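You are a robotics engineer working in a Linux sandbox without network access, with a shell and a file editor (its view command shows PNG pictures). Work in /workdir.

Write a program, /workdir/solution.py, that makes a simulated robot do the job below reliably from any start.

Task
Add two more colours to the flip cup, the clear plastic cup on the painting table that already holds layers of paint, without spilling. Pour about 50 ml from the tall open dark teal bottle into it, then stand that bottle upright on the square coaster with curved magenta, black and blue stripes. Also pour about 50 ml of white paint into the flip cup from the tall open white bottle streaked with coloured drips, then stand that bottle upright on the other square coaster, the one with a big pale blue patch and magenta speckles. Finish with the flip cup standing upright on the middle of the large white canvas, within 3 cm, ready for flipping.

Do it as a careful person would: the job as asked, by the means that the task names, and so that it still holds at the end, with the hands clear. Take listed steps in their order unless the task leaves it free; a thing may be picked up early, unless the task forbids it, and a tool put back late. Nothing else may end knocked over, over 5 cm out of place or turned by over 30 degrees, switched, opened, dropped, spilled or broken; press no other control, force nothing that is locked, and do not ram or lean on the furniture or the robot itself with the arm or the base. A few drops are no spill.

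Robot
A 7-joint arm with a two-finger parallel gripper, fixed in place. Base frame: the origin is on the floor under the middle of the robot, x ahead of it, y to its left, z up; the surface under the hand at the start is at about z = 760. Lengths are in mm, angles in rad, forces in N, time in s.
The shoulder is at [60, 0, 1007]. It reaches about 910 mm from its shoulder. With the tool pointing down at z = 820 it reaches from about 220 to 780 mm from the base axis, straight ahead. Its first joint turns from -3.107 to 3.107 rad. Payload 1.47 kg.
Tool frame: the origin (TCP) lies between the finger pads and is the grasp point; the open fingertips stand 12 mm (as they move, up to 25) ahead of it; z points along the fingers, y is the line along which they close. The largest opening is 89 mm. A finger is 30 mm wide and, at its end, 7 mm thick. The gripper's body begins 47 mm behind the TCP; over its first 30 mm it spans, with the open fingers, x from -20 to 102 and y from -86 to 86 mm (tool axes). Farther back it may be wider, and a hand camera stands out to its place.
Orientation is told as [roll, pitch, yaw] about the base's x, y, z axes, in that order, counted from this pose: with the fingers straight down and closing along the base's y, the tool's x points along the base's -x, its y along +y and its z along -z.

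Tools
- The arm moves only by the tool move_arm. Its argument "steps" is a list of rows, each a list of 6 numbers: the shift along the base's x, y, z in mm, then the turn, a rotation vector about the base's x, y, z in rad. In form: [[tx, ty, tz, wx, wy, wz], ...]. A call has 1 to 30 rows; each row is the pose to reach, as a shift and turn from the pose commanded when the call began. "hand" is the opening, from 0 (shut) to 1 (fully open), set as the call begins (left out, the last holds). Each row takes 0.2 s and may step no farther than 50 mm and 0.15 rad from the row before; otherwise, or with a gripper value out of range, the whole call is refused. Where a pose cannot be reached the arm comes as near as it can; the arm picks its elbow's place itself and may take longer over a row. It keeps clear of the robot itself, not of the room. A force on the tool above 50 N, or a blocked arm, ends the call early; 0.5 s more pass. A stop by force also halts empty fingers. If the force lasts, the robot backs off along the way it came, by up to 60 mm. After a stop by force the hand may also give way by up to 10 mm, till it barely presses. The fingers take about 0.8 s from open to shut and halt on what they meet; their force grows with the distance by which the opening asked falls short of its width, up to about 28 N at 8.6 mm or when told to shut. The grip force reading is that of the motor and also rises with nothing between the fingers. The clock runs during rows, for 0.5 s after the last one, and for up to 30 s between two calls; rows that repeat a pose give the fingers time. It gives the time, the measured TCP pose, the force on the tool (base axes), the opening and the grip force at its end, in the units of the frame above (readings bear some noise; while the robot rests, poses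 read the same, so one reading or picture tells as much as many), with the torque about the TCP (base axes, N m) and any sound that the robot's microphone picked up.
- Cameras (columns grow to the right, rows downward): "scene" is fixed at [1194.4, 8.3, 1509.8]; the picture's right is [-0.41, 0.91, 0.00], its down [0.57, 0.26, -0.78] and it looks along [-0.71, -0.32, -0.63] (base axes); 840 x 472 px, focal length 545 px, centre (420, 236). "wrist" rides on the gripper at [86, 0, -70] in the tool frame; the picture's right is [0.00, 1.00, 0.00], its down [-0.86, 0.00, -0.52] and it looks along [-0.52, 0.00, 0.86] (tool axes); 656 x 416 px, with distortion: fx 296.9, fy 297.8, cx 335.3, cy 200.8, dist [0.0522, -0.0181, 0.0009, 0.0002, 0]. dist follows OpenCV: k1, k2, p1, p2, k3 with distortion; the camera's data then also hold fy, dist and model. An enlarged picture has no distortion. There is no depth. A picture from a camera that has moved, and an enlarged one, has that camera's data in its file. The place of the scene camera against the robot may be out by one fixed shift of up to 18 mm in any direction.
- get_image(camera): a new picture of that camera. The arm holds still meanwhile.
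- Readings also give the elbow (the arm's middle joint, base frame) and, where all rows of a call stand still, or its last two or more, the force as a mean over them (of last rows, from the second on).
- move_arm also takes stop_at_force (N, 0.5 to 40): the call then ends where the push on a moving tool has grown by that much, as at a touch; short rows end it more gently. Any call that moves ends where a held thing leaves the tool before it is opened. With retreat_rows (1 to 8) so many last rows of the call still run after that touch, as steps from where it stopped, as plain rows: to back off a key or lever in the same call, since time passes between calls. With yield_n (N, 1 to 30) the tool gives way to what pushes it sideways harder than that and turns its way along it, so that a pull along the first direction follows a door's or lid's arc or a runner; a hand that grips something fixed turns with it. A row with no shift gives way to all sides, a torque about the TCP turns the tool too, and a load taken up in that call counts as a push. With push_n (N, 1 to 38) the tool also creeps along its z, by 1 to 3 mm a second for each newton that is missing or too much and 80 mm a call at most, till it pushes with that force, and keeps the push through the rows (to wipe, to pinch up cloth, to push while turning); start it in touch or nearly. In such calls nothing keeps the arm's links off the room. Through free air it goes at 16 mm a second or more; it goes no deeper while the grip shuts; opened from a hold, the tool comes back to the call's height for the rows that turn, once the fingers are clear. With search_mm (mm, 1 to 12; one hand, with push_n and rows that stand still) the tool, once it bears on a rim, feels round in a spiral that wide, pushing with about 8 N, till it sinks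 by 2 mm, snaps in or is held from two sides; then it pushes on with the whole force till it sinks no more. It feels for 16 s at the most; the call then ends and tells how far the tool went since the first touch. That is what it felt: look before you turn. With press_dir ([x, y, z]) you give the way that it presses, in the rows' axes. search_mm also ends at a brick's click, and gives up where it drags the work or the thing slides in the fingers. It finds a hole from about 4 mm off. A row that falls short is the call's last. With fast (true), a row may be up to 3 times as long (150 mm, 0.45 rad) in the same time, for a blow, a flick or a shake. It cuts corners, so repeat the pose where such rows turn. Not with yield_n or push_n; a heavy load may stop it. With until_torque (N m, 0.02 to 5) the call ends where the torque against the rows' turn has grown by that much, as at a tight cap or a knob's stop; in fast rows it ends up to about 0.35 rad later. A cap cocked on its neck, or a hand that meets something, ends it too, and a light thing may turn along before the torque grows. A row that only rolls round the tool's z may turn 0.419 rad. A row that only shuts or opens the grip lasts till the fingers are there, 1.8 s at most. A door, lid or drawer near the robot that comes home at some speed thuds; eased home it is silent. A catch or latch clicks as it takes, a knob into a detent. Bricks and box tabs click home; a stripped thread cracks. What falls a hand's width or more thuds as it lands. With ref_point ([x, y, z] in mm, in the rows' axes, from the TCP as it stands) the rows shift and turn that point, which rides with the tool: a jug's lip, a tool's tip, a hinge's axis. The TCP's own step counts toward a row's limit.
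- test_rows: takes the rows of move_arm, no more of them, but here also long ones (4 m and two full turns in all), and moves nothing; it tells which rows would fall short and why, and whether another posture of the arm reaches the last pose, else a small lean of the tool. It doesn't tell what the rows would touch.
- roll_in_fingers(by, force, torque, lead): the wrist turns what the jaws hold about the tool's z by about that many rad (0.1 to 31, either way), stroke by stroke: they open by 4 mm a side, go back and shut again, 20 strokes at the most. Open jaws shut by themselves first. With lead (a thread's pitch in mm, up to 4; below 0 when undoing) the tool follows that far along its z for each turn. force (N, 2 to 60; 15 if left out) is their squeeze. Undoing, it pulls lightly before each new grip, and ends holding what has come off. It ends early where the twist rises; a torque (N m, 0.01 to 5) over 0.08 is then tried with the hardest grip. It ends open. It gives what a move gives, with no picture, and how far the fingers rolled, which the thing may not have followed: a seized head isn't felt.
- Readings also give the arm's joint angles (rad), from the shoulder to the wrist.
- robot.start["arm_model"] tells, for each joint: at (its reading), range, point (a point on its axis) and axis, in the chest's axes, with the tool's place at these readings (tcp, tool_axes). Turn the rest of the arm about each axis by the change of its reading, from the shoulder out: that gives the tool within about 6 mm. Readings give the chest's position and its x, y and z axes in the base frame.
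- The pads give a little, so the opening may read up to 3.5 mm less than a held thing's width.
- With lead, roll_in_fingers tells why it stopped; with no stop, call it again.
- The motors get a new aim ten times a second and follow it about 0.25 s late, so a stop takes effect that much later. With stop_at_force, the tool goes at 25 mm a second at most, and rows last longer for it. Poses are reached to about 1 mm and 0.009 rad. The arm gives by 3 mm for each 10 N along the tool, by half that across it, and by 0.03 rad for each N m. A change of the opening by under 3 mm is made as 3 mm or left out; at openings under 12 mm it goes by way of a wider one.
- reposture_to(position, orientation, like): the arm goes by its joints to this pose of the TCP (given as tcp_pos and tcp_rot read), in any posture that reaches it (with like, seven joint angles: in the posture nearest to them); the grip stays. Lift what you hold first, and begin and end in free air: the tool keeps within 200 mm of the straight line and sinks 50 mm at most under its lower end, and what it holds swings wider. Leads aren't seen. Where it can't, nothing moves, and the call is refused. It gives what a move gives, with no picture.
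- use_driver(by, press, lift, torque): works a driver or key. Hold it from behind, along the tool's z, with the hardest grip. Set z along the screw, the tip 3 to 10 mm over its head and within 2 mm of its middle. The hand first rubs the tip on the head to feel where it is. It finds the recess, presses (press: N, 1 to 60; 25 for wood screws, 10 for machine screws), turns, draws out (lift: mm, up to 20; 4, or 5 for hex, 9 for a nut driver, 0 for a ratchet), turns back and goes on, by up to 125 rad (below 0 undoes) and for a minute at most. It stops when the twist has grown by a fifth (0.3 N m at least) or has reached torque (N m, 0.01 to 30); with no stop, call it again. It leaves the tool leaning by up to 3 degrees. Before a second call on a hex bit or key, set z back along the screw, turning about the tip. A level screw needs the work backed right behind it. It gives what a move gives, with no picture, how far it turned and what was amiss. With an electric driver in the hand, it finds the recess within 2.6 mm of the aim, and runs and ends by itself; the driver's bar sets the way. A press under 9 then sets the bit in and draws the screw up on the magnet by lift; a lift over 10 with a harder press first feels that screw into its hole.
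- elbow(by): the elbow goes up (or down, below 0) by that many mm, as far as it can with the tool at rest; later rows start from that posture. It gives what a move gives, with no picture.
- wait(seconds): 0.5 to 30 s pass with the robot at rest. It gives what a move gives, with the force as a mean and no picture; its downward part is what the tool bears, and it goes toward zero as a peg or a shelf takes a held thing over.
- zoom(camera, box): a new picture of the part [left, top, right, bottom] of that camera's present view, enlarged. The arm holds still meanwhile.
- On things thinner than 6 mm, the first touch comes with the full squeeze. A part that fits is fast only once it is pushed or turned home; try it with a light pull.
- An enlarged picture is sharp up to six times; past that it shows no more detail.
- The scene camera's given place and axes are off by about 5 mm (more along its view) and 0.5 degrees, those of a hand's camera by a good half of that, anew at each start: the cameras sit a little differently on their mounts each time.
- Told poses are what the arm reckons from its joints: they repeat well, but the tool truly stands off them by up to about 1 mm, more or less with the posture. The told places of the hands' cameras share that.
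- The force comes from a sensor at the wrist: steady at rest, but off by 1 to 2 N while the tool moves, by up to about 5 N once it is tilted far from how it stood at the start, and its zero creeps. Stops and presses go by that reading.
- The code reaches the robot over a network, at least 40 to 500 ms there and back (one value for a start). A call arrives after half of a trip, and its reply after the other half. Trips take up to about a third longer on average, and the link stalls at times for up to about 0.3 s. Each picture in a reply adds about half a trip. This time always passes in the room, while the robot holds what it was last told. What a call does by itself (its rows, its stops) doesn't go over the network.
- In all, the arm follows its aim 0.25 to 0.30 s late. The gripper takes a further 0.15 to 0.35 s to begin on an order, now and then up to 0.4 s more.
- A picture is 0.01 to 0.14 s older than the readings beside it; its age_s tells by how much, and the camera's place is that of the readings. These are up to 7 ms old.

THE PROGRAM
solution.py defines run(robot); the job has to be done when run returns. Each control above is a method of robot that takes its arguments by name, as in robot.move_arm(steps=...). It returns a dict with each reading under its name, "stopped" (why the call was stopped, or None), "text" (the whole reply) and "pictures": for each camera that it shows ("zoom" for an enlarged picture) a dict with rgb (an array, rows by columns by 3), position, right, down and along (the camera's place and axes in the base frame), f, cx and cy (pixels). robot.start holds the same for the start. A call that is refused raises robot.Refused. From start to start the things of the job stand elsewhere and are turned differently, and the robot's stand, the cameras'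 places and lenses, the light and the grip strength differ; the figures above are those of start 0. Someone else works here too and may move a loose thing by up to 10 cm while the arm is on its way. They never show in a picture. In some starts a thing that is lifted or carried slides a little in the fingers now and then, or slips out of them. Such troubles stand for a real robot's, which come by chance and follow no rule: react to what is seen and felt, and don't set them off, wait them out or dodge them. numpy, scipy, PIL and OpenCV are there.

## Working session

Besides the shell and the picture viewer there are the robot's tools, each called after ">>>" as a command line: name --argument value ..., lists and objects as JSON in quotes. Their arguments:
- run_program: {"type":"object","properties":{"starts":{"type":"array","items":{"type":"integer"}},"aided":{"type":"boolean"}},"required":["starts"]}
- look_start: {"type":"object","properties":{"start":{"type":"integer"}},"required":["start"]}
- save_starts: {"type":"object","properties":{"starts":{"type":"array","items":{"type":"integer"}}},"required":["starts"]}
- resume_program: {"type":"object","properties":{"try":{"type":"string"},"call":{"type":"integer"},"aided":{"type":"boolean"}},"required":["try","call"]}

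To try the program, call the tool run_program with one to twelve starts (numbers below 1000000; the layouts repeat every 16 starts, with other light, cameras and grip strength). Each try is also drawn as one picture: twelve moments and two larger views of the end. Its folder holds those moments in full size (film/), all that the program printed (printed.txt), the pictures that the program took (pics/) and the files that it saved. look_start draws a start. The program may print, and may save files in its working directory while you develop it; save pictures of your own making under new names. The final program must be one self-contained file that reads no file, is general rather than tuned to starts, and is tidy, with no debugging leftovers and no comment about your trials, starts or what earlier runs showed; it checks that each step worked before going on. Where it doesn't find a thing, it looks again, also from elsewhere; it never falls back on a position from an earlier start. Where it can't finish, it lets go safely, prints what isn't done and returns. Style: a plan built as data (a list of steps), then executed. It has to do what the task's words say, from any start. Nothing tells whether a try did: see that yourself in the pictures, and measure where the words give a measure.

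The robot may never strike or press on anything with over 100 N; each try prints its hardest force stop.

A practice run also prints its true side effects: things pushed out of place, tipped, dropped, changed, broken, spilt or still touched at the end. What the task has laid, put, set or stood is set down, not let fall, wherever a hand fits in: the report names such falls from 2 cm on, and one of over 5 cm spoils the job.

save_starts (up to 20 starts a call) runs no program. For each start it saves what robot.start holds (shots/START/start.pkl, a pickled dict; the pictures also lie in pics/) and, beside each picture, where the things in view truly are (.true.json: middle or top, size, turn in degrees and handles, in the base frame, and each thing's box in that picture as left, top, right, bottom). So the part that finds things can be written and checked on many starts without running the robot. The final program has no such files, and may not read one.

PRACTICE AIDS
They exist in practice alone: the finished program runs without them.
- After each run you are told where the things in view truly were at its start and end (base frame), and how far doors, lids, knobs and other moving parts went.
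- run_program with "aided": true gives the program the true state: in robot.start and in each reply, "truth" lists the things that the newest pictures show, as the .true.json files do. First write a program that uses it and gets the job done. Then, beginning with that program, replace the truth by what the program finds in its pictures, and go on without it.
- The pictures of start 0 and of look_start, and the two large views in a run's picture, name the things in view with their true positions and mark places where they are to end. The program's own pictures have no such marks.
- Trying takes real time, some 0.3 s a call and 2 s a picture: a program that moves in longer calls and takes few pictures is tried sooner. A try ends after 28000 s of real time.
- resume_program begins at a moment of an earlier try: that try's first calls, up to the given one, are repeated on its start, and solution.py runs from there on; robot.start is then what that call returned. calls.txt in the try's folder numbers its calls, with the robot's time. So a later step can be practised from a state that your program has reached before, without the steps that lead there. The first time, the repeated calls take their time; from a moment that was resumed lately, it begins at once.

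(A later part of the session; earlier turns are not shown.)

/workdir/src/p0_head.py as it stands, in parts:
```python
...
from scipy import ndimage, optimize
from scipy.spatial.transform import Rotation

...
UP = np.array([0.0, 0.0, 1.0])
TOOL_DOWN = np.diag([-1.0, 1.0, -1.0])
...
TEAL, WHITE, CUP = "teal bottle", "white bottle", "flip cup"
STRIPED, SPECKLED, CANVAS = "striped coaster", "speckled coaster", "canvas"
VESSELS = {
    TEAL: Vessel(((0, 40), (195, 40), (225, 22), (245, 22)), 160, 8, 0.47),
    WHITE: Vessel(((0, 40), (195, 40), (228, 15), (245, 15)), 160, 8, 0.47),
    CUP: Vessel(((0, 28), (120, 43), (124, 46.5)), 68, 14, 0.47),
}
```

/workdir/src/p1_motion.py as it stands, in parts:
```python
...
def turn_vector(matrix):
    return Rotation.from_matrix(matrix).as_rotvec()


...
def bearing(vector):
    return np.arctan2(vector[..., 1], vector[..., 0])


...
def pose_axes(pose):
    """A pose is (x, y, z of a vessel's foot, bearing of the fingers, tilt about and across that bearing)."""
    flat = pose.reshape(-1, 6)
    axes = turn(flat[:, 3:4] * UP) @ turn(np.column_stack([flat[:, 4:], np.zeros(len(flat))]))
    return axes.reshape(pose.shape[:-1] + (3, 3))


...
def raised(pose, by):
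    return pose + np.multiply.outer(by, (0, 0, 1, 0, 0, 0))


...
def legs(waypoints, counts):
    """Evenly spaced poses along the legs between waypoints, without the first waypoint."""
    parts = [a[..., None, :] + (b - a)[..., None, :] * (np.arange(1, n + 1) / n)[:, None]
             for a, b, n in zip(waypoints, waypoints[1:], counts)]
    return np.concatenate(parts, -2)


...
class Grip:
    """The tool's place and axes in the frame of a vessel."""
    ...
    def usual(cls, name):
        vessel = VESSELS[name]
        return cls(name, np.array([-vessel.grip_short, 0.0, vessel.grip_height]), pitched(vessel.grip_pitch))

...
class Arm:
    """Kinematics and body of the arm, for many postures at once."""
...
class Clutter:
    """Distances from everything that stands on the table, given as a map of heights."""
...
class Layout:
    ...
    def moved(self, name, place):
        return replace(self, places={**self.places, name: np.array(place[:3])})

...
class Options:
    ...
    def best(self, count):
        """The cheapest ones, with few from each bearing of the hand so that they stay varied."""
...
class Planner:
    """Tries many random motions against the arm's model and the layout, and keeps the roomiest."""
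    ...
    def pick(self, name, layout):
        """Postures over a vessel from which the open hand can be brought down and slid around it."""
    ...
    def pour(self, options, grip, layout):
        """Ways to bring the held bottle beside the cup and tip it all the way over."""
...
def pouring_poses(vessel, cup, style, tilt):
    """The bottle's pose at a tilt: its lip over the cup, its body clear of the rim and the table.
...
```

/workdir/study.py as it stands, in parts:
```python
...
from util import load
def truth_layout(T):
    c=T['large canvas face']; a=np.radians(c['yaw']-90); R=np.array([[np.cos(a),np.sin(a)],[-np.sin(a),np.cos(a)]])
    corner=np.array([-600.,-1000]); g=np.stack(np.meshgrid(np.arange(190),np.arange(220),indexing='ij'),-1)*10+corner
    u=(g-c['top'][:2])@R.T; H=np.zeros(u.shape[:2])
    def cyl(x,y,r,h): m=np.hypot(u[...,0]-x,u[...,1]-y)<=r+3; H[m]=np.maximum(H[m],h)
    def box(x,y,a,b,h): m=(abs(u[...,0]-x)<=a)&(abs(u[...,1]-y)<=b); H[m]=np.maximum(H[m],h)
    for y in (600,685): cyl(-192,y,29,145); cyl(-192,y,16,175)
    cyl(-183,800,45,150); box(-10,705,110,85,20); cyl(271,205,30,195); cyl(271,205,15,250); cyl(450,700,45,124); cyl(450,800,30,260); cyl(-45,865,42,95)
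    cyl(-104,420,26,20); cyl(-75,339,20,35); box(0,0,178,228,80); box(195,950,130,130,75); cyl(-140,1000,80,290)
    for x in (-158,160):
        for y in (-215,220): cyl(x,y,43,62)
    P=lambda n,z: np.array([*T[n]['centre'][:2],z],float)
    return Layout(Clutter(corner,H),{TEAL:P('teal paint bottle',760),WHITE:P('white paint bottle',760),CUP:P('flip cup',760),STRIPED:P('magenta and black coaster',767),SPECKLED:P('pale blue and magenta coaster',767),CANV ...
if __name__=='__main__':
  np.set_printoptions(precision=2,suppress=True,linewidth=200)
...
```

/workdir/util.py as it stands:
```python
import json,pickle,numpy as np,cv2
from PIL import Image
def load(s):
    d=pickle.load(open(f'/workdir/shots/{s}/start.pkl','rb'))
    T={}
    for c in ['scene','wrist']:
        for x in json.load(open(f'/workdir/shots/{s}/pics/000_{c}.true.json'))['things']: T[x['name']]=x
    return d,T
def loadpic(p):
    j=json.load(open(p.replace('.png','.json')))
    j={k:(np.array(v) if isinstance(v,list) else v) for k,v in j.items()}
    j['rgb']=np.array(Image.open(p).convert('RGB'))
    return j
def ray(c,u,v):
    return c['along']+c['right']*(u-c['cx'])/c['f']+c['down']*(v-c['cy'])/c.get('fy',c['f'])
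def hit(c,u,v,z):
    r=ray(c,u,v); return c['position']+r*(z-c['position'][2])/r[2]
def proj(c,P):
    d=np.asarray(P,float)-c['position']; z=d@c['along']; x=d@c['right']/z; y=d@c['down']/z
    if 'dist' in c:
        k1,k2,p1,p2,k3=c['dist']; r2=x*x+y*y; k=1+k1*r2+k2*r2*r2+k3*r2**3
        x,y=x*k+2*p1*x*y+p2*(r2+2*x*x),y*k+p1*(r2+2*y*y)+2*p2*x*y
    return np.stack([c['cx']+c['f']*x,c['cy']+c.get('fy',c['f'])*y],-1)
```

```bash
cd /workdir; cat > src/p3_drive.py <<'E'

# ---------------------------------------------------------------- moving the robot

class Driver:
    """Sends motions to the robot and keeps its newest readings."""

    def __init__(self, robot):
        self.robot, self.reading = robot, robot.start
        self.aim = self.tool()

    def tool(self):
        return np.array(self.reading["tcp_pos"]), Rotation.from_euler("xyz", self.reading["tcp_rot"]).as_matrix() @ TOOL_DOWN

    @property
    def q(self):
        return np.array(self.reading["joint angles"])

    @property
    def width(self):
        return self.reading["gripper_width"]

    def send(self, positions, axes, **options):
        """One call through the given tool poses; tells why it stopped, if it did."""
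        rows = np.column_stack([positions - self.aim[0], turn_vector(axes @ self.aim[1].T)])
        self.reading = self.robot.move_arm(steps=rows.tolist(), **options)
        astray = np.linalg.norm(self.tool()[0] - positions[-1]) > 6
        stopped = self.reading["stopped"] or ("fell short" if astray else None)
        self.aim = self.tool() if stopped else (positions[-1], axes[-1])
        return stopped

    def glide(self, positions, axes, step=28.0, swing=0.08, **options):
        """Moves smoothly from the present aim through a chain of tool poses."""
        positions = np.vstack([self.aim[0], positions])
        turns = Rotation.from_matrix(np.concatenate([self.aim[1][None], axes]))
        spans = np.maximum(np.linalg.norm(np.diff(positions, axis=0), axis=1) / step,
                           (turns[1:] * turns[:-1].inv()).magnitude() / swing)
        marks = np.append(0, np.cumsum(spans + 1e-6))
        calls = int(marks[-1] / 26) + 1
        for part in range(calls):
            rows = int(marks[-1] / calls) + 4
            pace = np.minimum(1, np.minimum(np.arange(1, rows + 1), np.arange(rows, 0, -1)) / 3)
            at = np.minimum(marks[-1], (part + np.cumsum(pace) / pace.sum()) * marks[-1] / calls)
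            path = np.column_stack([np.interp(at, marks, column) for column in positions.T])
            stopped = self.send(path, Slerp(marks, turns)(at).as_matrix(), **options)
            if stopped:
                return stopped
        return None

    def hand(self, opening, rows=7):
        return self.send(np.tile(self.aim[0], (rows, 1)), np.tile(self.aim[1], (rows, 1, 1)), hand=opening)

    def reposture(self, position, axes, like):
        angles = Rotation.from_matrix(axes @ TOOL_DOWN).as_euler("xyz")
        self.reading = self.robot.reposture_to(position=position.tolist(), orientation=angles.tolist(), like=like.tolist())
        self.aim = self.tool() if self.reading["stopped"] else (position, axes)

    def weigh(self, seconds):
        """The mean downward force on the tool."""
        self.reading = self.robot.wait(seconds=seconds)
        return -self.reading["mean force"][2]

E
sed -i 's/import Rotation$/import Rotation, Slerp/' src/p0_head.py
python3 - <<'E'
s=open('/workdir/study.py').read()
open('/workdir/src/aid.py','w').write(s[s.index('def truth_layout'):s.index("if __name__")]+'''
def zoom_at(robot,p,w):
    c=robot.start['pictures']['scene']; d=p-c['position']; u=c['cx']+c['f']*(d@c['right'])/(d@c['along']); v=c['cy']+c['f']*(d@c['down'])/(d@c['along'])
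    u=np.clip(u,w,840-w); v=np.clip(v,w*.56,472-w*.56)
    return robot.zoom(camera='scene',box=[u-w,v-w*.56,u+w,v+w*.56])
def show(n,r):
    print(n,r['clock'],r['stopped'],r['tcp_pos'],'F',r.get('mean force',r['wrist_force']),'M',r['moment'],'w',r['gripper_width'],r['grasp_force'])
def tr(r,n):
    for t in r.get('truth',[]):
        if t['name']==n: return {k:v for k,v in t.items() if k in('centre','tilt','yaw') or k not in('name','size','box','foot_top_z')}
''')
E
cat > src/exp1.py <<'E'
def run(robot):
    np.set_printoptions(precision=2,suppress=True,linewidth=200)
    T={t['name']:t for t in robot.start['truth']}; L=truth_layout(T); arm=Arm(robot.start); pl=Planner(arm); D=Driver(robot)
    D.reposture(D.aim[0]+0,D.aim[1],D.q)
    for name,stand,tn in [(TEAL,STRIPED,'teal paint bottle'),(WHITE,SPECKLED,'white paint bottle')]:
        g=Grip.usual(name); o=pl.stand(pl.pour(pl.pick(name,L).best(40),g,L).best(40),L.places[stand],g,L).best(1); c={k:v[0] for k,v in o.chosen.items()}
        print(c['posture'],c['pour'])
        D.reposture(*g.tool(c['pick'][0]),c['posture']); print(D.q); show('rep',D.reading)
        print(D.glide(*g.tool(c['pick'][1:2]))); D.weigh(1); robot.get_image(camera='wrist')
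        print(D.glide(*g.tool(c['pick'][2:3]),step=8,stop_at_force=6)); w0=D.weigh(3); show('at',D.reading); zoom_at(robot,D.aim[0],120)
        D.hand(0); D.weigh(1); show('grip',D.reading); robot.get_image(camera='wrist')
        D.glide(*g.tool(raised(c['pick'][2:3],20)),step=8); w1=D.weigh(3); show('lift',D.reading); print('WEIGHT',w1-w0, tr(zoom_at(robot,D.aim[0],120),tn))
        print(D.glide(*g.tool(legs(list(c['to cup']),(2,10,10,2))))); D.weigh(2); show('cup',D.reading); print(D.q); robot.get_image(camera='wrist')
        P=lambda t: pouring_poses(VESSELS[name],L.places[CUP],c['pour'],np.atleast_1d(t))
        D.glide(*g.tool(P(np.linspace(0,0.6,8)))); ref=D.weigh(4); show('ref',D.reading); t=0.6
        r=zoom_at(robot,L.places[CUP]+130*UP,130); print(tr(r,tn),P(t)[0,:3]+pose_axes(P(t))[0,:,2]*122.5)
        while t<1.8:
            t+=0.04; D.glide(*g.tool(P(t))); w=D.weigh(1.5); show(f'tilt {t:.2f} {ref-w:.2f}',D.reading)
            if ref-w>0.15: zoom_at(robot,L.places[CUP]+130*UP,90); robot.get_image(camera='wrist')
            if ref-w>0.3: break
        for i in range(4): w=D.weigh(1.5); show(f'hold {ref-w:.2f}',D.reading)
        r=zoom_at(robot,L.places[CUP]+130*UP,90); print(tr(r,tn),P(t)[0,:3]+pose_axes(P(t))[0,:,2]*122.5,np.degrees(t),tr(r,'flip cup'))
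        D.glide(*g.tool(P(np.linspace(t,0.6,12)))); w=D.weigh(4); print('POURED',ref-w); zoom_at(robot,L.places[CUP]+70*UP,90)
        D.glide(*g.tool(P(np.linspace(0.6,0,8))))
        print(D.glide(*g.tool(legs(list(c['to stand']),(2,10,10,2))))); D.weigh(1); show('over',D.reading); robot.get_image(camera='wrist')
        print(D.glide(*g.tool(raised(c['leave'][:1],-6)),step=3,stop_at_force=3)); D.weigh(1); show('down',D.reading); print(g.tool(c['leave'][0])[0])
        D.hand(1); print(D.glide(*g.tool(c['leave'][1:]))); L=L.moved(name,L.places[stand])
E
cat src/p0_head.py src/p1_motion.py src/p3_drive.py src/aid.py src/exp1.py > solution.py
```

```text
(no output)
```

>>> run_program --starts '[0]' --aided true

```text
start 0: the program ran to its end; ended at 349 s after 191 calls; force stops 0; side effects: none; picture: runs/006_start0/film.png
truly, at the start (base frame, mm): teal paint bottle middle [264.0, -143.0, 882.0], turned 3.0 degrees; flip cup middle [513.0, -279.0, 822.0], turned -119.0 degrees; magenta and black coaster middle [502.0, -83.0, 763.0], turned -144.0 degrees; white paint bottle middle [279.0, -281.0, 882.0], turned 90.0 degrees; pale blue and magenta coaster middle [795.0, -289.0, 763.0], turned -163.0 degrees; large canvas face top [450.0, -600.0, 839.0], turned 90.0 degrees; magenta paint bottle cap middle [260.0, 0.0, 925.0], turned 90.0 degrees; black paint bottle cap middle [255.0, 85.0, 925.0], turned 90.0 degrees; torch gas knob middle [241.0, 200.0, 909.0], turned to 0.0 degrees (shut 0.0, open 120.0); magenta paint bottle middle [260.0, 0.0, 845.0], turned 90.0 degrees; black paint bottle middle [255.0, 85.0, 845.0], turned 90.0 degrees; kitchen scale middle [440.0, 105.0, 769.0], turned 90.0 degrees; kitchen scale tare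 button middle [526.0, 160.0, 779.0], slid to -0.0 (shut 0.0, open 2.0); butane torch middle [267.0, 200.0, 831.0], turned 90.0 degrees
truly, at the end (base frame, mm): teal paint bottle middle [501.0, -85.0, 889.0], turned 76.0 degrees; flip cup middle [513.0, -279.0, 822.0], turned -119.0 degrees; magenta and black coaster middle [502.0, -83.0, 763.0], turned -144.0 degrees; white paint bottle middle [793.0, -291.0, 889.0], turned 40.0 degrees; pale blue and magenta coaster middle [795.0, -289.0, 763.0], turned -163.0 degrees; large canvas face top [450.0, -600.0, 839.0], turned 90.0 degrees; grey paint bottle cap middle [722.0, -395.0, 978.0], turned 90.0 degrees; grey paint bottle middle [722.0, -395.0, 861.0], turned 90.0 degrees; plastic riser middle [611.0, -394.0, 791.0], turned 90.0 degrees; orange stained stir stick middle [682.0, -406.0, 761.0], turned 95.0 degrees; purple coated stir stick middle [650.0, 0.0, 761.0], turned 176.0 degrees; clean stir stick middle [654.0, 30.0, 761.0], turned 179.0 degrees; clean stir stick middle [658.0, 60.0, 761.0], turned -178.0 degrees; white paint bottle cap middle [376.0, -260.0, 778.0], turned 45.0 degrees
truly, parts that move: torch gas knob turns from 0 (shut) to 120 (open) degrees: 0 at the start, 0 to 0 on the way, 0 at the end; kitchen scale tare button slides from 0 (shut) to 2 (open) mm: -0 at the start, -0 to -0 on the way, -0 at the end
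-0.2, -0.41, 0.01] w 78.4 26.5
tilt 1.16 0.18 265.7 None [417.3, -253.8, 938.1] F [-0.14, 0.48, -3.85] M [-0.23, -0.41, 0.02] w 78.4 26.4
tilt 1.20 0.00 269.3 None [416.9, -254.0, 936.6] F [-0.16, 0.46, -4.03] M [-0.21, -0.4, 0.01] w 78.4 26.6
tilt 1.24 0.07 273.5 None [415.4, -254.0, 934.1] F [-0.19, 0.38, -3.96] M [-0.19, -0.4, -0.01] w 78.4 27.1
tilt 1.28 0.06 276.9 None [415.6, -253.9, 930.2] F [-0.16, 0.38, -3.97] M [-0.17, -0.42, 0.01] w 78.4 27.0
tilt 1.32 -0.03 280.3 None [414.6, -253.6, 930.6] F [0.05, 0.35, -4.06] M [-0.18, -0.41, 0.02] w 78.4 26.6
tilt 1.36 -0.03 283.7 None [415.4, -253.6, 931.5] F [-0.22, 0.5, -4.06] M [-0.18, -0.42, 0.01] w 78.4 26.7
tilt 1.40 0.12 287.1 None [414.8, -253.2, 931.7] F [-0.09, 0.41, -3.91] M [-0.16, -0.35, 0.01] w 78.4 26.5
tilt 1.44 0.10 290.6 None [415.2, -253.6, 931.6] F [-0.1, 0.45, -3.93] M [-0.19, -0.36, -0.03] w 78.4 26.4
tilt 1.48 0.17 294.0 None [415.7, -253.7, 932.6] F [-0.21, 0.38, -3.86] M [-0.22, -0.38, -0.03] w 78.4 26.2
tilt 1.52 0.11 297.6 None [415.4, -254.1, 933.4] F [-0.06, 0.53, -3.92] M [-0.2, -0.35, 0.05] w 78.4 26.3
tilt 1.56 0.01 301.0 None [416.3, -254.1, 934.6] F [-0.17, 0.44, -4.02] M [-0.19, -0.37, 0.01] w 78.4 26.8
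tilt 1.60 0.02 304.6 None [416.8, -254.5, 935.2] F [-0.2, 0.61, -4.01] M [-0.12, -0.24, 0.02] w 78.4 26.8
tilt 1.64 0.06 308.0 None [417.6, -254.8, 936.6] F [-0.1, 0.52, -3.97] M [-0.13, -0.23, 0.04] w 78.4 27.3
tilt 1.68 0.43 311.4 None [418.5, -254.4, 938.1] F [-0.15, 0.58, -3.6] M [-0.14, -0.19, 0.04] w 78.4 26.6
hold 0.65 313.6 None [418.5, -254.4, 938.1] F [-0.16, 0.57, -3.38] M [-0.13, -0.18, 0.06] w 78.4 26.2
hold 0.79 315.7 None [418.5, -254.4, 938.2] F [-0.14, 0.56, -3.24] M [-0.1, -0.17, 0.03] w 78.4 26.7
hold 0.94 317.7 None [418.5, -254.4, 938.2] F [-0.13, 0.58, -3.09] M [-0.1, -0.17, -0.01] w 78.4 26.9
hold 1.02 319.8 None [418.5, -254.4, 938.2] F [-0.13, 0.57, -3.01] M [-0.11, -0.16, 0.04] w 78.4 26.8
{'centre': [386.0, -234.0, 940.0], 'yaw': 61.0, 'tilt': 96} [ 386.44 -234.57  940.72] 96.25690958197835 {'centre': [513.0, -279.0, 822.0], 'yaw': -119.0, 'tilt': 0}
POURED 0.9400000000000004
None
over 338.3 None [787.3, -285.3, 952.5] F [-0.22, 0.44, -2.9] M [0.04, 0.06, -0.02] w 78.4 26.0
stopped in row 13: the force on the tool changed by as much as was asked; the commanded pose now lies on the row's line, as far along as the tool got
down 343.1 None [787.5, -285.3, 928.2] F [-0.06, 0.69, -2.55] M [0.03, 0.09, -0.06] w 78.4 26.2
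[ 788.11 -284.94  927.  ]
None
```

```bash
cd /workdir; d=$(ls -d runs/* | tail -1); echo $d; cut -c1-190 $d/printed.txt; ls $d/pics/*.png | xargs -n1 basename | tr '\n' ' '
```

```text
runs/006_start0
[ 0.63  0.41 -1.    1.65 -0.24  2.23  2.49] [ -2.19   1.38 275.    45.  ]
[ 0.64  0.42 -1.01  1.64 -0.24  2.23  2.48]
rep 13.2 None [343.2, -135.4, 1070.1] F [-0.3, 0.0, 0.4] M [-0.02, -0.08, 0.03] w 88.8 0.0
None
None
at 24.6 None [272.0, -142.4, 920.5] F [-0.21, 0.07, 0.14] M [-0.04, -0.04, 0.04] w 88.8 0.0
grip 28.7 None [272.1, -142.2, 920.5] F [-0.17, 0.05, 0.21] M [-0.02, -0.04, 0.01] w 79.5 28.2
lift 34.1 None [271.6, -141.7, 939.5] F [-0.36, 0.1, -4.41] M [-0.03, -0.08, 0.0] w 79.5 28.2
WEIGHT 4.55 {'centre': [264.0, -143.0, 902.0], 'yaw': 3.0, 'tilt': 0}
None
cup 41.3 None [492.8, -246.8, 1194.5] F [-0.19, 0.2, -4.18] M [0.03, 0.01, 0.05] w 79.5 28.0
[ 0.52  0.46 -0.86  1.29 -0.73  1.85  1.75]
ref 48.7 None [462.5, -214.3, 1018.0] F [-0.35, 0.06, -4.33] M [-0.17, -0.25, 0.06] w 78.7 26.8
{'centre': [442.0, -204.0, 983.0], 'yaw': 47.0, 'tilt': 34} [ 443.14 -205.6   986.19]
tilt 0.64 0.11 52.2 None [461.4, -213.0, 1004.2] F [-0.31, 0.07, -4.22] M [-0.18, -0.24, 0.04] w 78.7 26.1
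tilt 0.68 0.00 55.6 None [459.6, -211.8, 990.1] F [-0.32, 0.02, -4.33] M [-0.22, -0.21, 0.04] w 78.7 26.3
tilt 0.72 0.10 59.0 None [458.7, -210.2, 975.5] F [-0.33, 0.11, -4.23] M [-0.2, -0.29, 0.06] w 78.7 26.0
tilt 0.76 0.08 62.5 None [457.0, -209.0, 961.5] F [-0.35, 0.02, -4.25] M [-0.24, -0.28, 0.08] w 78.7 26.0
tilt 0.80 0.00 65.9 None [455.9, -207.5, 946.3] F [-0.39, -0.02, -4.33] M [-0.23, -0.3, 0.07] w 78.7 26.2
tilt 0.84 0.14 69.3 None [455.1, -206.0, 942.5] F [-0.22, 0.06, -4.19] M [-0.23, -0.3, 0.04] w 78.7 25.8
tilt 0.88 0.15 72.7 None [453.8, -205.2, 938.3] F [-0.31, 0.06, -4.18] M [-0.24, -0.31, 0.03] w 78.7 26.1
tilt 0.92 -0.01 76.3 None [453.0, -204.0, 936.2] F [-0.16, 0.06, -4.34] M [-0.27, -0.3, 0.05] w 78.7 25.6
tilt 0.96 0.09 79.7 None [452.5, -203.3, 935.6] F [-0.29, 0.17, -4.24] M [-0.26, -0.36, 0.07] w 78.7 26.4
tilt 1.00 0.12 83.2 None [451.3, -202.9, 935.4] F [-0.24, 0.09, -4.21] M [-0.29, -0.29, 0.05] w 78.7 26.0
tilt 1.04 0.13 86.6 None [450.7, -201.1, 936.1] F [-0.22, -0.01, -4.2] M [-0.27, -0.36, 0.03] w 78.7 26.3
tilt 1.08 0.12 90.0 None [449.5, -201.1, 936.0] F [-0.15, 0.14, -4.21] M [-0.27, -0.33, 0.02] w 78.7 26.3
tilt 1.12 0.10 93.4 None [449.7, -200.6, 936.1] F [-0.46, 0.16, -4.23] M [-0.29, -0.37, 0.11] w 78.7 26.3
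tilt 1.16 0.09 96.8 None [449.4, -200.5, 934.4] F [-0.35, 0.07, -4.24] M [-0.28, -0.34, 0.02] w 78.7 26.4
tilt 1.20 0.05 100.3 None [448.4, -200.3, 931.8] F [-0.27, -0.07, -4.28] M [-0.29, -0.34, 0.08] w 78.7 26.6
tilt 1.24 0.17 103.7 None [448.7, -199.9, 927.5] F [-0.31, 0.15, -4.16] M [-0.28, -0.36, 0.07] w 78.7 25.9
tilt 1.28 -0.01 107.3 None [449.0, -199.9, 928.1] F [-0.41, 0.07, -4.34] M [-0.28, -0.32, 0.04] w 78.7 26.4
tilt 1.32 -0.05 110.7 None [448.5, -199.9, 929.2] F [-0.41, 0.23, -4.38] M [-0.27, -0.3, 0.08] w 78.7 25.8
tilt 1.36 0.08 114.1 None [448.9, -200.1, 930.0] F [-0.37, 0.17, -4.25] M [-0.29, -0.32, 0.1] w 78.7 26.6
tilt 1.40 0.15 117.5 None [449.1, -200.0, 930.6] F [-0.32, 0.12, -4.18] M [-0.28, -0.34, 0.07] w 78.7 26.6
tilt 1.44 -0.01 121.2 None [449.0, -200.5, 931.4] F [-0.3, 0.07, -4.34] M [-0.23, -0.25, 0.04] w 78.7 26.6
tilt 1.48 -0.01 124.6 None [449.4, -200.4, 932.9] F [-0.37, 0.15, -4.34] M [-0.24, -0.28, 0.08] w 78.7 26.5
tilt 1.52 0.14 128.0 None [450.2, -200.9, 933.4] F [-0.2, 0.16, -4.19] M [-0.25, -0.24, 0.08] w 78.7 26.5
tilt 1.56 0.02 131.4 None [450.7, -201.8, 935.5] F [-0.21, 0.1, -4.31] M [-0.17, -0.23, 0.02] w 78.7 26.3
tilt 1.60 0.41 134.8 None [451.1, -202.8, 937.0] F [-0.42, 0.06, -3.92] M [-0.14, -0.22, 0.06] w 78.7 26.2
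hold 0.65 137.1 None [451.1, -202.8, 937.1] F [-0.43, 0.06, -3.68] M [-0.15, -0.19, 0.08] w 78.7 25.4
hold 0.79 139.1 None [451.1, -202.8, 937.1] F [-0.45, 0.08, -3.54] M [-0.14, -0.19, 0.09] w 78.7 26.3
hold 0.87 141.2 None [451.1, -202.8, 937.1] F [-0.42, 0.11, -3.46] M [-0.15, -0.14, 0.1] w 78.7 26.2
hold 1.00 143.2 None [451.1, -202.8, 937.1] F [-0.45, 0.1, -3.33] M [-0.13, -0.2, 0.09] w 78.7 26.1
{'centre': [418.0, -179.0, 936.0], 'yaw': 44.0, 'tilt': 92} [ 419.37 -180.63  936.6 ] 91.67324722093176 {'centre': [513.0, -279.0, 822.0], 'yaw': -119.0, 'tilt': 0}
POURED 1.1099999999999999
None
over 160.2 None [501.9, -74.8, 951.7] F [-0.17, 0.23, -3.2] M [0.06, 0.05, 0.03] w 78.4 24.6
stopped in row 11: the force on the tool changed by as much as was asked; the commanded pose now lies on the row's line, as far along as the tool got
down 164.6 None [502.1, -75.8, 931.5] F [-0.36, 0.31, -3.19] M [0.06, 0.02, 0.12] w 78.4 24.0
[502.39 -75.01 927.  ]
None
[-1.34 -0.19 -0.37  2.2   0.84  1.77 -2.22] [  1.06  -1.4  275.    45.  ]
[-1.29 -0.19 -0.41  2.21  0.83  1.76 -2.21]
rep 182.4 None [206.2, -312.8, 1069.8] F [-0.2, 0.4, -0.1] M [0.01, -0.01, -0.05] w 88.8 0.0
None
None
at 193.8 None [271.5, -284.1, 919.6] F [-0.09, 0.38, -0.09] M [0.02, -0.01, -0.05] w 88.8 0.1
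grip 197.8 None [271.4, -284.5, 919.8] F [0.05, -0.17, -0.09] M [0.02, 0.0, -0.09] w 78.7 27.7
lift 203.2 None [271.8, -284.4, 939.7] F [0.0, 0.39, -4.17] M [0.01, 0.02, -0.04] w 78.7 27.9
WEIGHT 4.08 {'centre': [279.0, -281.0, 903.0], 'yaw': 90.0, 'tilt': 0}
None
cup 210.1 None [481.3, -276.9, 1194.9] F [0.04, 0.35, -3.94] M [-0.07, 0.01, 0.02] w 78.7 27.3
[-0.95  0.35 -0.11  1.27  1.05  2.02 -1.88]
ref 217.5 None [439.4, -262.0, 1018.0] F [-0.03, 0.54, -4.03] M [-0.16, -0.28, -0.03] w 78.7 28.1
{'centre': [423.0, -248.0, 986.0], 'yaw': 122.0, 'tilt': 34} [ 422.85 -247.35  986.19]
tilt 0.64 -0.06 221.0 None [436.8, -260.5, 1003.9] F [0.0, 0.45, -4.09] M [-0.12, -0.28, 0.02] w 78.7 28.1
tilt 0.68 0.01 224.4 None [434.9, -260.3, 989.6] F [-0.05, 0.45, -4.02] M [-0.15, -0.32, -0.02] w 78.7 27.9
tilt 0.72 0.21 227.8 None [432.5, -259.6, 975.7] F [0.08, 0.48, -3.82] M [-0.23, -0.29, 0.07] w 78.7 27.5
tilt 0.76 0.14 231.4 None [430.6, -258.3, 961.0] F [0.03, 0.45, -3.89] M [-0.19, -0.34, 0.01] w 78.7 27.6
tilt 0.80 -0.01 234.8 None [428.9, -257.6, 946.1] F [0.04, 0.38, -4.04] M [-0.16, -0.35, -0.02] w 78.7 27.5
tilt 0.84 0.13 238.3 None [427.0, -257.7, 942.5] F [0.09, 0.38, -3.9] M [-0.17, -0.35, 0.01] w 78.7 28.4
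tilt 0.88 -0.04 241.7 None [425.4, -257.3, 940.9] F [0.12, 0.5, -4.07] M [-0.13, -0.36, 0.06] w 78.7 27.7
tilt 0.92 -0.12 245.1 None [423.9, -256.7, 938.8] F [0.07, 0.38, -4.15] M [-0.17, -0.36, 0.05] w 78.7 27.5
tilt 0.96 0.08 248.5 None [423.0, -256.2, 938.4] F [0.01, 0.38, -3.95] M [-0.2, -0.38, 0.01] w 78.7 27.9
tilt 1.00 -0.16 252.0 None [421.7, -255.2, 937.8] F [0.02, 0.37, -4.19] M [-0.16, -0.38, -0.01] w 78.7 28.1
tilt 1.04 -0.02 255.4 None [420.0, -255.1, 938.0] F [-0.05, 0.44, -4.05] M [-0.21, -0.38, 0.03] w 78.7 28.6
tilt 1.08 -0.13 258.8 None [419.0, -254.0, 938.2] F [0.06, 0.36, -4.16] M [-0.16, -0.4, 0.0] w 78.7 27.7
tilt 1.12 0.02 262.3 None [418.3, -253.8, 937.8] F [-0.16, 0.4, -4.01] M [-0.2, -0.41, 0.01] w 78.4 26.5
tilt 1.16 0.18 265.7 None [417.3, -253.8, 938.1] F [-0.14, 0.48, -3.85] M [-0.23, -0.41, 0.02] w 78.4 26.4
tilt 1.20 0.00 269.3 None [416.9, -254.0, 936.6] F [-0.16, 0.46, -4.03] M [-0.21, -0.4, 0.01] w 78.4 26.6
tilt 1.24 0.07 273.5 None [415.4, -254.0, 934.1] F [-0.19, 0.38, -3.96] M [-0.19, -0.4, -0.01] w 78.4 27.1
tilt 1.28 0.06 276.9 None [415.6, -253.9, 930.2] F [-0.16, 0.38, -3.97] M [-0.17, -0.42, 0.01] w 78.4 27.0
tilt 1.32 -0.03 280.3 None [414.6, -253.6, 930.6] F [0.05, 0.35, -4.06] M [-0.18, -0.41, 0.02] w 78.4 26.6
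tilt 1.36 -0.03 283.7 None [415.4, -253.6, 931.5] F [-0.22, 0.5, -4.06] M [-0.18, -0.42, 0.01] w 78.4 26.7
tilt 1.40 0.12 287.1 None [414.8, -253.2, 931.7] F [-0.09, 0.41, -3.91] M [-0.16, -0.35, 0.01] w 78.4 26.5
tilt 1.44 0.10 290.6 None [415.2, -253.6, 931.6] F [-0.1, 0.45, -3.93] M [-0.19, -0.36, -0.03] w 78.4 26.4
tilt 1.48 0.17 294.0 None [415.7, -253.7, 932.6] F [-0.21, 0.38, -3.86] M [-0.22, -0.38, -0.03] w 78.4 26.2
tilt 1.52 0.11 297.6 None [415.4, -254.1, 933.4] F [-0.06, 0.53, -3.92] M [-0.2, -0.35, 0.05] w 78.4 26.3
tilt 1.56 0.01 301.0 None [416.3, -254.1, 934.6] F [-0.17, 0.44, -4.02] M [-0.19, -0.37, 0.01] w 78.4 26.8
tilt 1.60 0.02 304.6 None [416.8, -254.5, 935.2] F [-0.2, 0.61, -4.01] M [-0.12, -0.24, 0.02] w 78.4 26.8
tilt 1.64 0.06 308.0 None [417.6, -254.8, 936.6] F [-0.1, 0.52, -3.97] M [-0.13, -0.23, 0.04] w 78.4 27.3
tilt 1.68 0.43 311.4 None [418.5, -254.4, 938.1] F [-0.15, 0.58, -3.6] M [-0.14, -0.19, 0.04] w 78.4 26.6
hold 0.65 313.6 None [418.5, -254.4, 938.1] F [-0.16, 0.57, -3.38] M [-0.13, -0.18, 0.06] w 78.4 26.2
hold 0.79 315.7 None [418.5, -254.4, 938.2] F [-0.14, 0.56, -3.24] M [-0.1, -0.17, 0.03] w 78.4 26.7
hold 0.94 317.7 None [418.5, -254.4, 938.2] F [-0.13, 0.58, -3.09] M [-0.1, -0.17, -0.01] w 78.4 26.9
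hold 1.02 319.8 None [418.5, -254.4, 938.2] F [-0.13, 0.57, -3.01] M [-0.11, -0.16, 0.04] w 78.4 26.8
{'centre': [386.0, -234.0, 940.0], 'yaw': 61.0, 'tilt': 96} [ 386.44 -234.57  940.72] 96.25690958197835 {'centre': [513.0, -279.0, 822.0], 'yaw': -119.0, 'tilt': 0}
POURED 0.9400000000000004
None
over 338.3 None [787.3, -285.3, 952.5] F [-0.22, 0.44, -2.9] M [0.04, 0.06, -0.02] w 78.4 26.0
stopped in row 13: the force on the tool changed by as much as was asked; the commanded pose now lies on the row's line, as far along as the tool got
down 343.1 None [787.5, -285.3, 928.2] F [-0.06, 0.69, -2.55] M [0.03, 0.09, -0.06] w 78.4 26.2
[ 788.11 -284.94  927.  ]
None
000_scene.png 000_wrist.png 006_wrist.png 010_zoom.png 014_wrist.png 018_zoom.png 022_wrist.png 026_zoom.png 044_zoom.png 045_wrist.png 069_zoom.png 070_wrist.png 081_zoom.png 082_wrist.png 095_zoom.png 096_wrist.png 102_zoom.png 106_zoom.png 111_wrist.png 121_wrist.png 125_zoom.png 128_wrist.png 131_zoom.png 135_wrist.png 138_zoom.png 146_zoom.png 147_wrist.png 173_zoom.png 174_wrist.png 193_zoom.png 194_wrist.png 206_zoom.png 207_wrist.png 212_zoom.png 216_zoom.png 220_wrist.png 
```

```bash
cd /workdir; cat > mont.py <<'E'
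import sys,glob
from PIL import Image, ImageDraw
d=sys.argv[1]; cols=int(sys.argv[2]); w=int(sys.argv[3]); fs=[glob.glob(f'{d}/pics/{int(k):03d}_*.png')[-1] for k in sys.argv[4:]]
h=int(w*0.6); im=Image.new('RGB',(cols*w,h*((len(fs)+cols-1)//cols)))
for i,f in enumerate(fs):
    x=Image.open(f).convert('RGB'); x.thumbnail((w,h),Image.LANCZOS); ImageDraw.Draw(x).text((3,3),f.split('/')[-1],fill=(255,255,0)); im.paste(x,((i%cols)*w,(i//cols)*h))
im.save('/workdir/pics/a.png')
E
python3 mont.py runs/006_start0 3 560 6 14 18 22 95 96 102 106 111 121 128 135 206 207 216
```

```text
(no output)
```

View /workdir/pics/a.png

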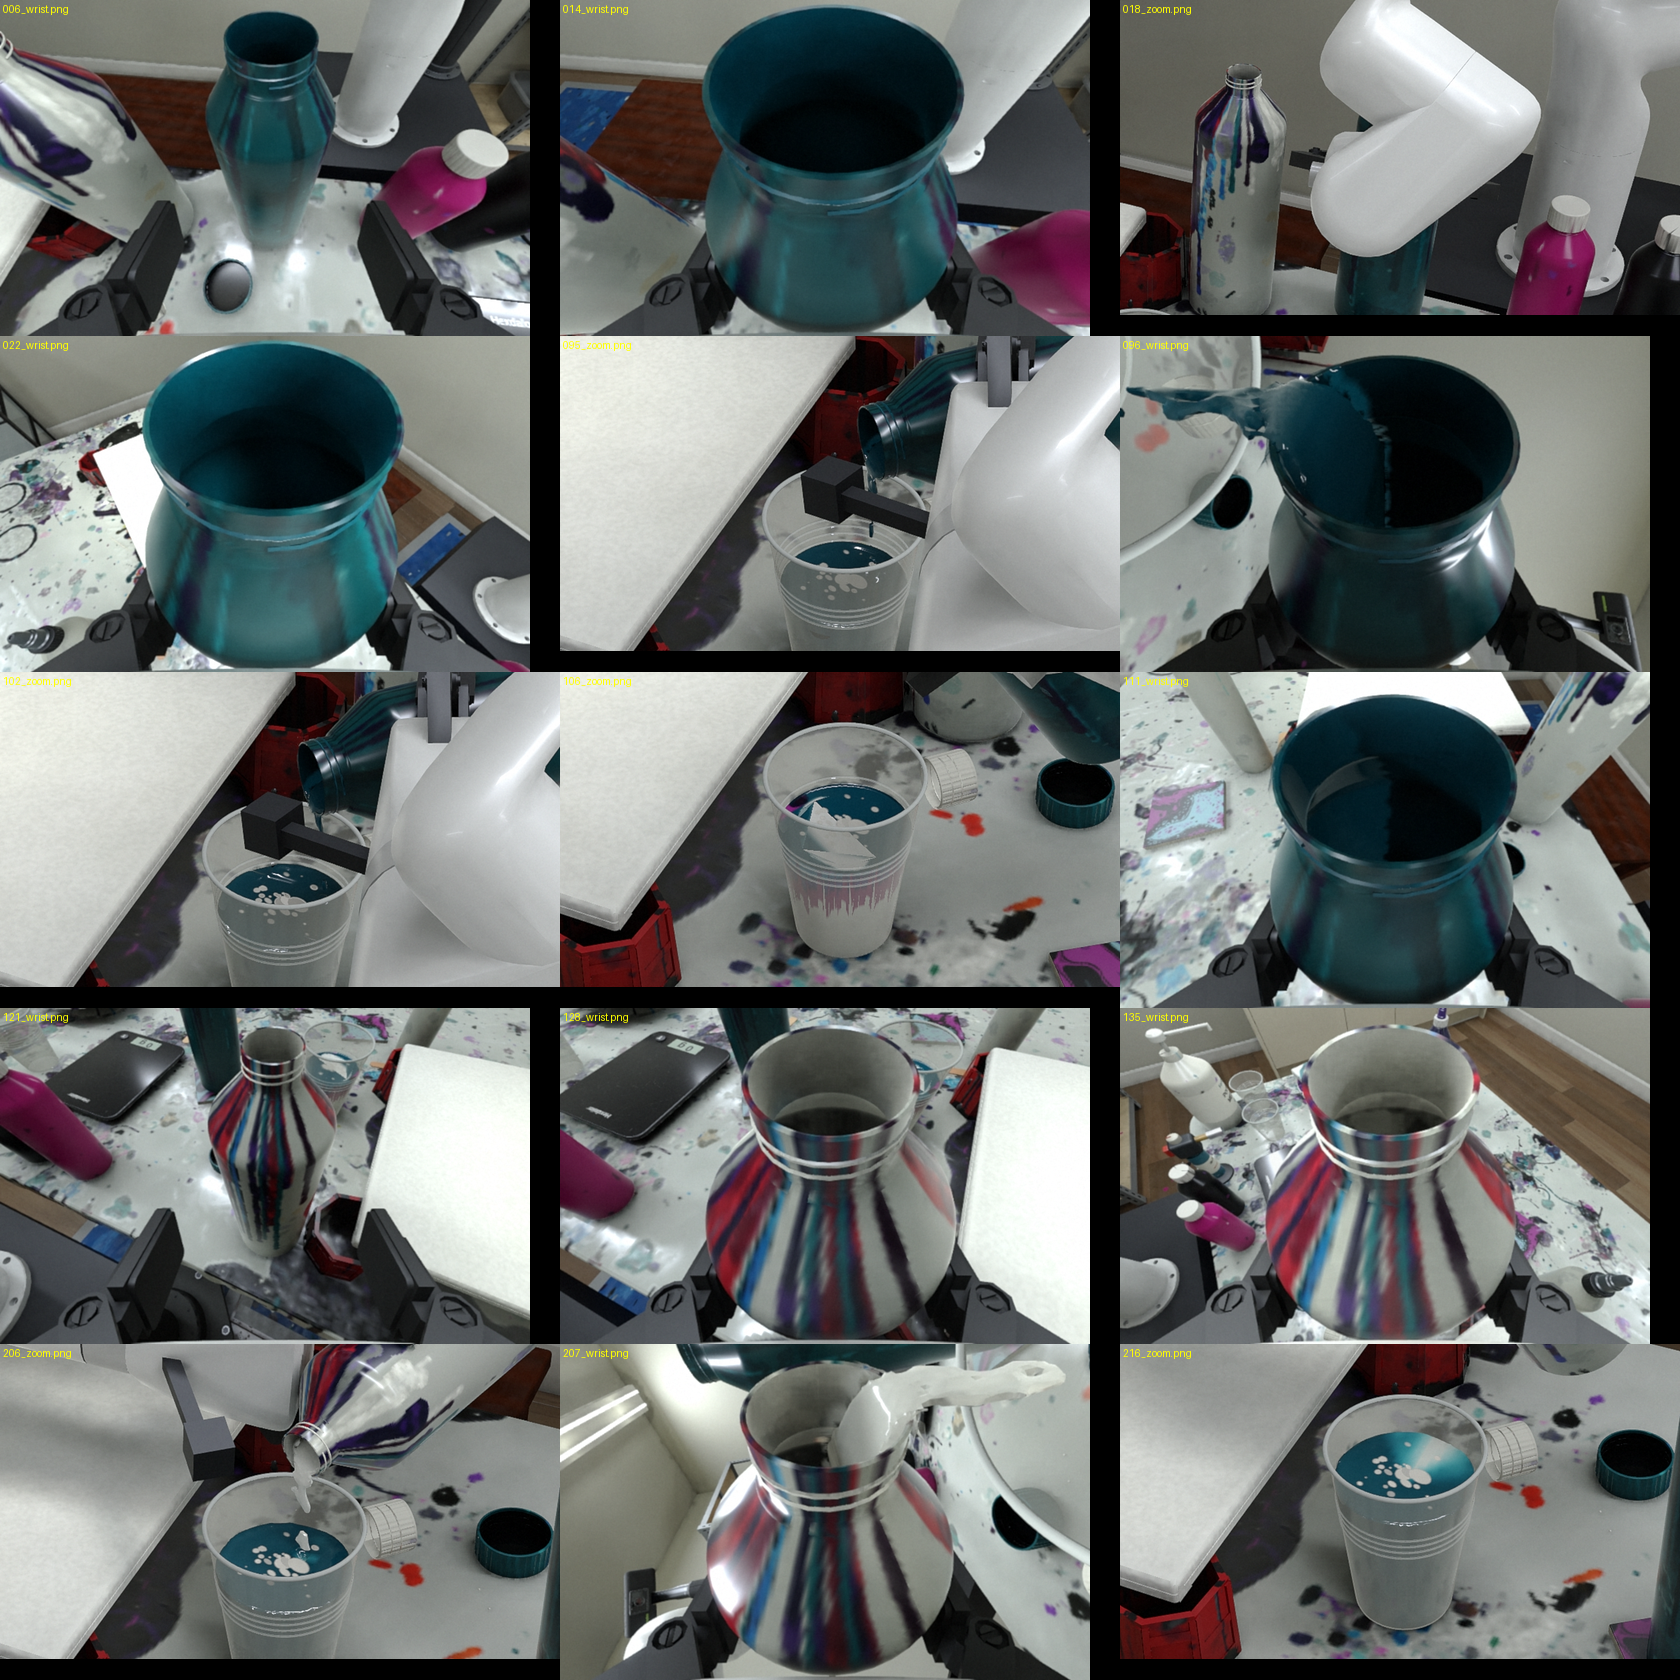

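```bash
cd /workdir; cat > lev.py <<'E'
from util import *
from scipy import ndimage, optimize
def samp(im,uv): return ndimage.map_coordinates(im,[uv[...,1]-.5,uv[...,0]-.5],order=1,mode='nearest')
a=np.linspace(0,2*np.pi,180,endpoint=False); E=np.stack([np.cos(a),np.sin(a),0*a],1)
ims=[]
for f in ['runs/002_start0/pics/001_zoom.png','runs/006_start0/pics/106_zoom.png','runs/006_start0/pics/216_zoom.png']:
    c=loadpic(f); g=c['rgb'].astype(float); teal=ndimage.gaussian_filter((g[...,1]+g[...,2])/2-g[...,0],1); gr=ndimage.gaussian_filter(g.mean(2),1)
    ctr=np.array([523.3,-271.8,882.5])
    def rim(p):
        C=np.array([p[0],p[1],882.5]); v=[samp(gr,proj(c,C+E*(p[2]+d))) for d in (-2,0,2)]
        return -np.clip(np.minimum(v[1]-v[0],v[1]-v[2]),-5,25).mean()
    p=min(([523.3+x,-271.8+y,r] for x in np.arange(-3,3,.5) for y in np.arange(-3,3,.5) for r in (44,44.5,45,45.5,46)),key=rim); p=optimize.minimize(rim,p,method='Nelder-Mead').x
    C=np.array([p[0],p[1],760]); v=C-c['position']; v[2]=0; v/=np.linalg.norm(v); far=(E@v>-0.1)
    best=max((np.clip(samp(teal,proj(c,C+[0,0,h]+E[far]*(r-.7)))-samp(teal,proj(c,C+[0,0,h]+E[far]*(r+.7))),-10,15).mean(),h,r) for h in np.arange(55,118,.25) for r in np.arange(32,44,.25))
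    print(p,best); im=c['rgb'].copy()
    for u in np.vstack([proj(c,C+[0,0,best[1]]+E[::4]*best[2]),proj(c,C+[0,0,122.5]+E[::4]*p[2])]): cv2.circle(im,tuple((u-.5).round().astype(int)),1,(255,255,0),-1)
    ims.append(im[:,220:620])
Image.fromarray(np.hstack(ims)).save('pics/a.png')
E
python3 lev.py
```

```text
[ 522.05942638 -271.93751296   45.44824392] (np.float64(7.203096044251988), np.float64(65.5), np.float64(32.0))
[ 521.97050305 -271.97224002   45.37557347] (np.float64(7.8367233082903), np.float64(84.5), np.float64(36.0))
[ 522.11215204 -271.49731921   45.61252302] (np.float64(12.113227836351816), np.float64(99.75), np.float64(39.75))
```

View /workdir/pics/a.png

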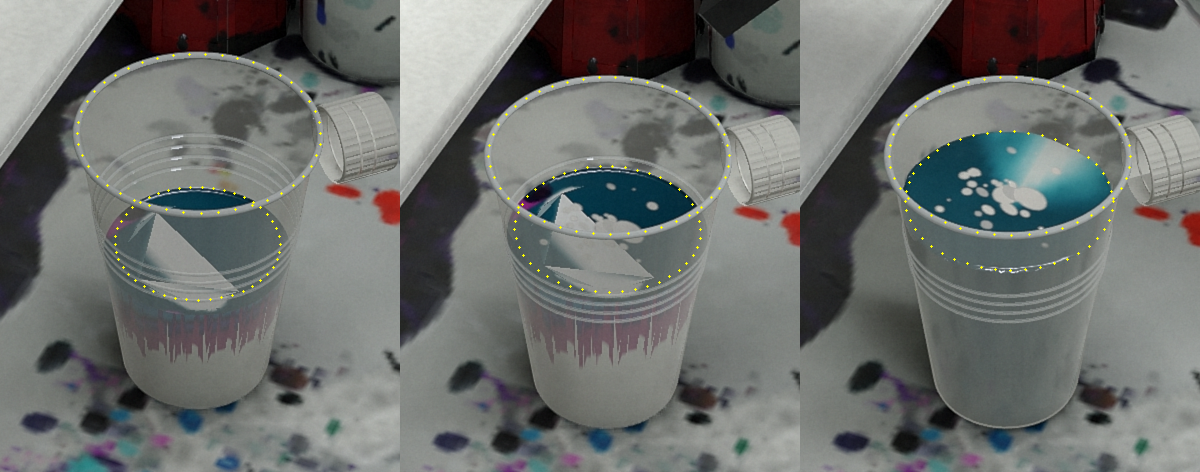

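```bash
cd /workdir; cat > src/exp2.py <<'E'
def run(robot):
    np.set_printoptions(precision=2,suppress=True,linewidth=200)
    T={t['name']:t for t in robot.start['truth']}; L=truth_layout(T); arm=Arm(robot.start); pl=Planner(arm); D=Driver(robot)
    sc=np.array(T['kitchen scale']['centre'][:2]+[778.]); L.clutter=Clutter(L.clutter.corner[:2],np.where(L.clutter.heights==20,0,L.clutter.heights))
    def take(g,c):
        D.reposture(*g.tool(c['pick'][0]),c['posture']); D.glide(*g.tool(c['pick'][1:2])); robot.get_image(camera='wrist')
        print(D.glide(*g.tool(c['pick'][2:3]),step=8,stop_at_force=6)); w0=D.weigh(3)
        D.hand(0); D.weigh(1); show('grip',D.reading); robot.get_image(camera='wrist')
        D.glide(*g.tool(raised(c['pick'][2:3],20)),step=8); w1=D.weigh(3); print('WEIGHT',w1-w0); zoom_at(robot,D.aim[0],120)
    def put(g,c):
        print(D.glide(*g.tool(legs(list(c['to stand']),(2,10,10,2)))))
        print(D.glide(*g.tool(raised(c['leave'][:1],-6)),step=3,stop_at_force=2)); D.hand(1); print(D.glide(*g.tool(c['leave'][1:])))
    g=Grip.usual(CUP); o=pl.stand(pl.pick(CUP,L).best(40),sc,g,L).best(1); c={k:v[0] for k,v in o.chosen.items()}
    take(g,c); put(g,c); L=L.moved(CUP,sc); print(tr(zoom_at(robot,sc+40*UP,110),'flip cup'))
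    for name,stand,tn in [(TEAL,STRIPED,'teal paint bottle'),(WHITE,SPECKLED,'white paint bottle')]:
        g=Grip.usual(name); o=pl.pour(pl.pick(name,L).best(40),g,L); o.cost+=30*(np.cos(o.chosen['pour'][:,0]-bearing(sc-robot.start['pictures']['scene']['position']))>-0.3)
        o=pl.stand(o.best(40),L.places[stand],g,L).best(1); c={k:v[0] for k,v in o.chosen.items()}; print(c['pour'],o.cost)
        take(g,c)
        print(D.glide(*g.tool(legs(list(c['to cup']),(2,10,10,2)))))
        P=lambda t: pouring_poses(VESSELS[name],L.places[CUP],c['pour'],np.atleast_1d(t))
        def tilt():
            return np.arccos((D.tool()[1]@g.axes.T)[2,2])
        def log(s,sec):
            w=D.weigh(sec); a=zoom_at(robot,sc+40*UP,110); b=robot.get_image(camera='wrist'); print(s,D.reading['clock'],f't {t:.3f} {tilt():.3f} F {ref-w:.2f}'); return ref-w
        t=1.46 if name==TEAL else 1.52
        D.glide(*g.tool(P(np.linspace(0,t,30)))); ref=D.weigh(4); 
        prev=0
        while t<1.8:
            t+=0.01; D.send(*g.tool(P(t))); d=log('step',1)
            if d>0.2 and prev>0.1: break
            prev=d
        for i in range(6): log('hold',1.5)
        t-=0.1; D.send(*g.tool(P(t))); log('back',1); log('back',3)
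        t+=0.11; D.send(*g.tool(P(t)))
        for i in range(4): log('again',1)
        t-=0.1; D.send(*g.tool(P(t))); log('back',2)
        D.glide(*g.tool(P(np.linspace(t,0,30)))); zoom_at(robot,sc+40*UP,110); zoom_at(robot,sc+70*UP,60)
        put(g,c); L=L.moved(name,L.places[stand])
E
cat src/p0_head.py src/p1_motion.py src/p3_drive.py src/aid.py src/exp2.py > solution.py
```

```text
(no output)
```

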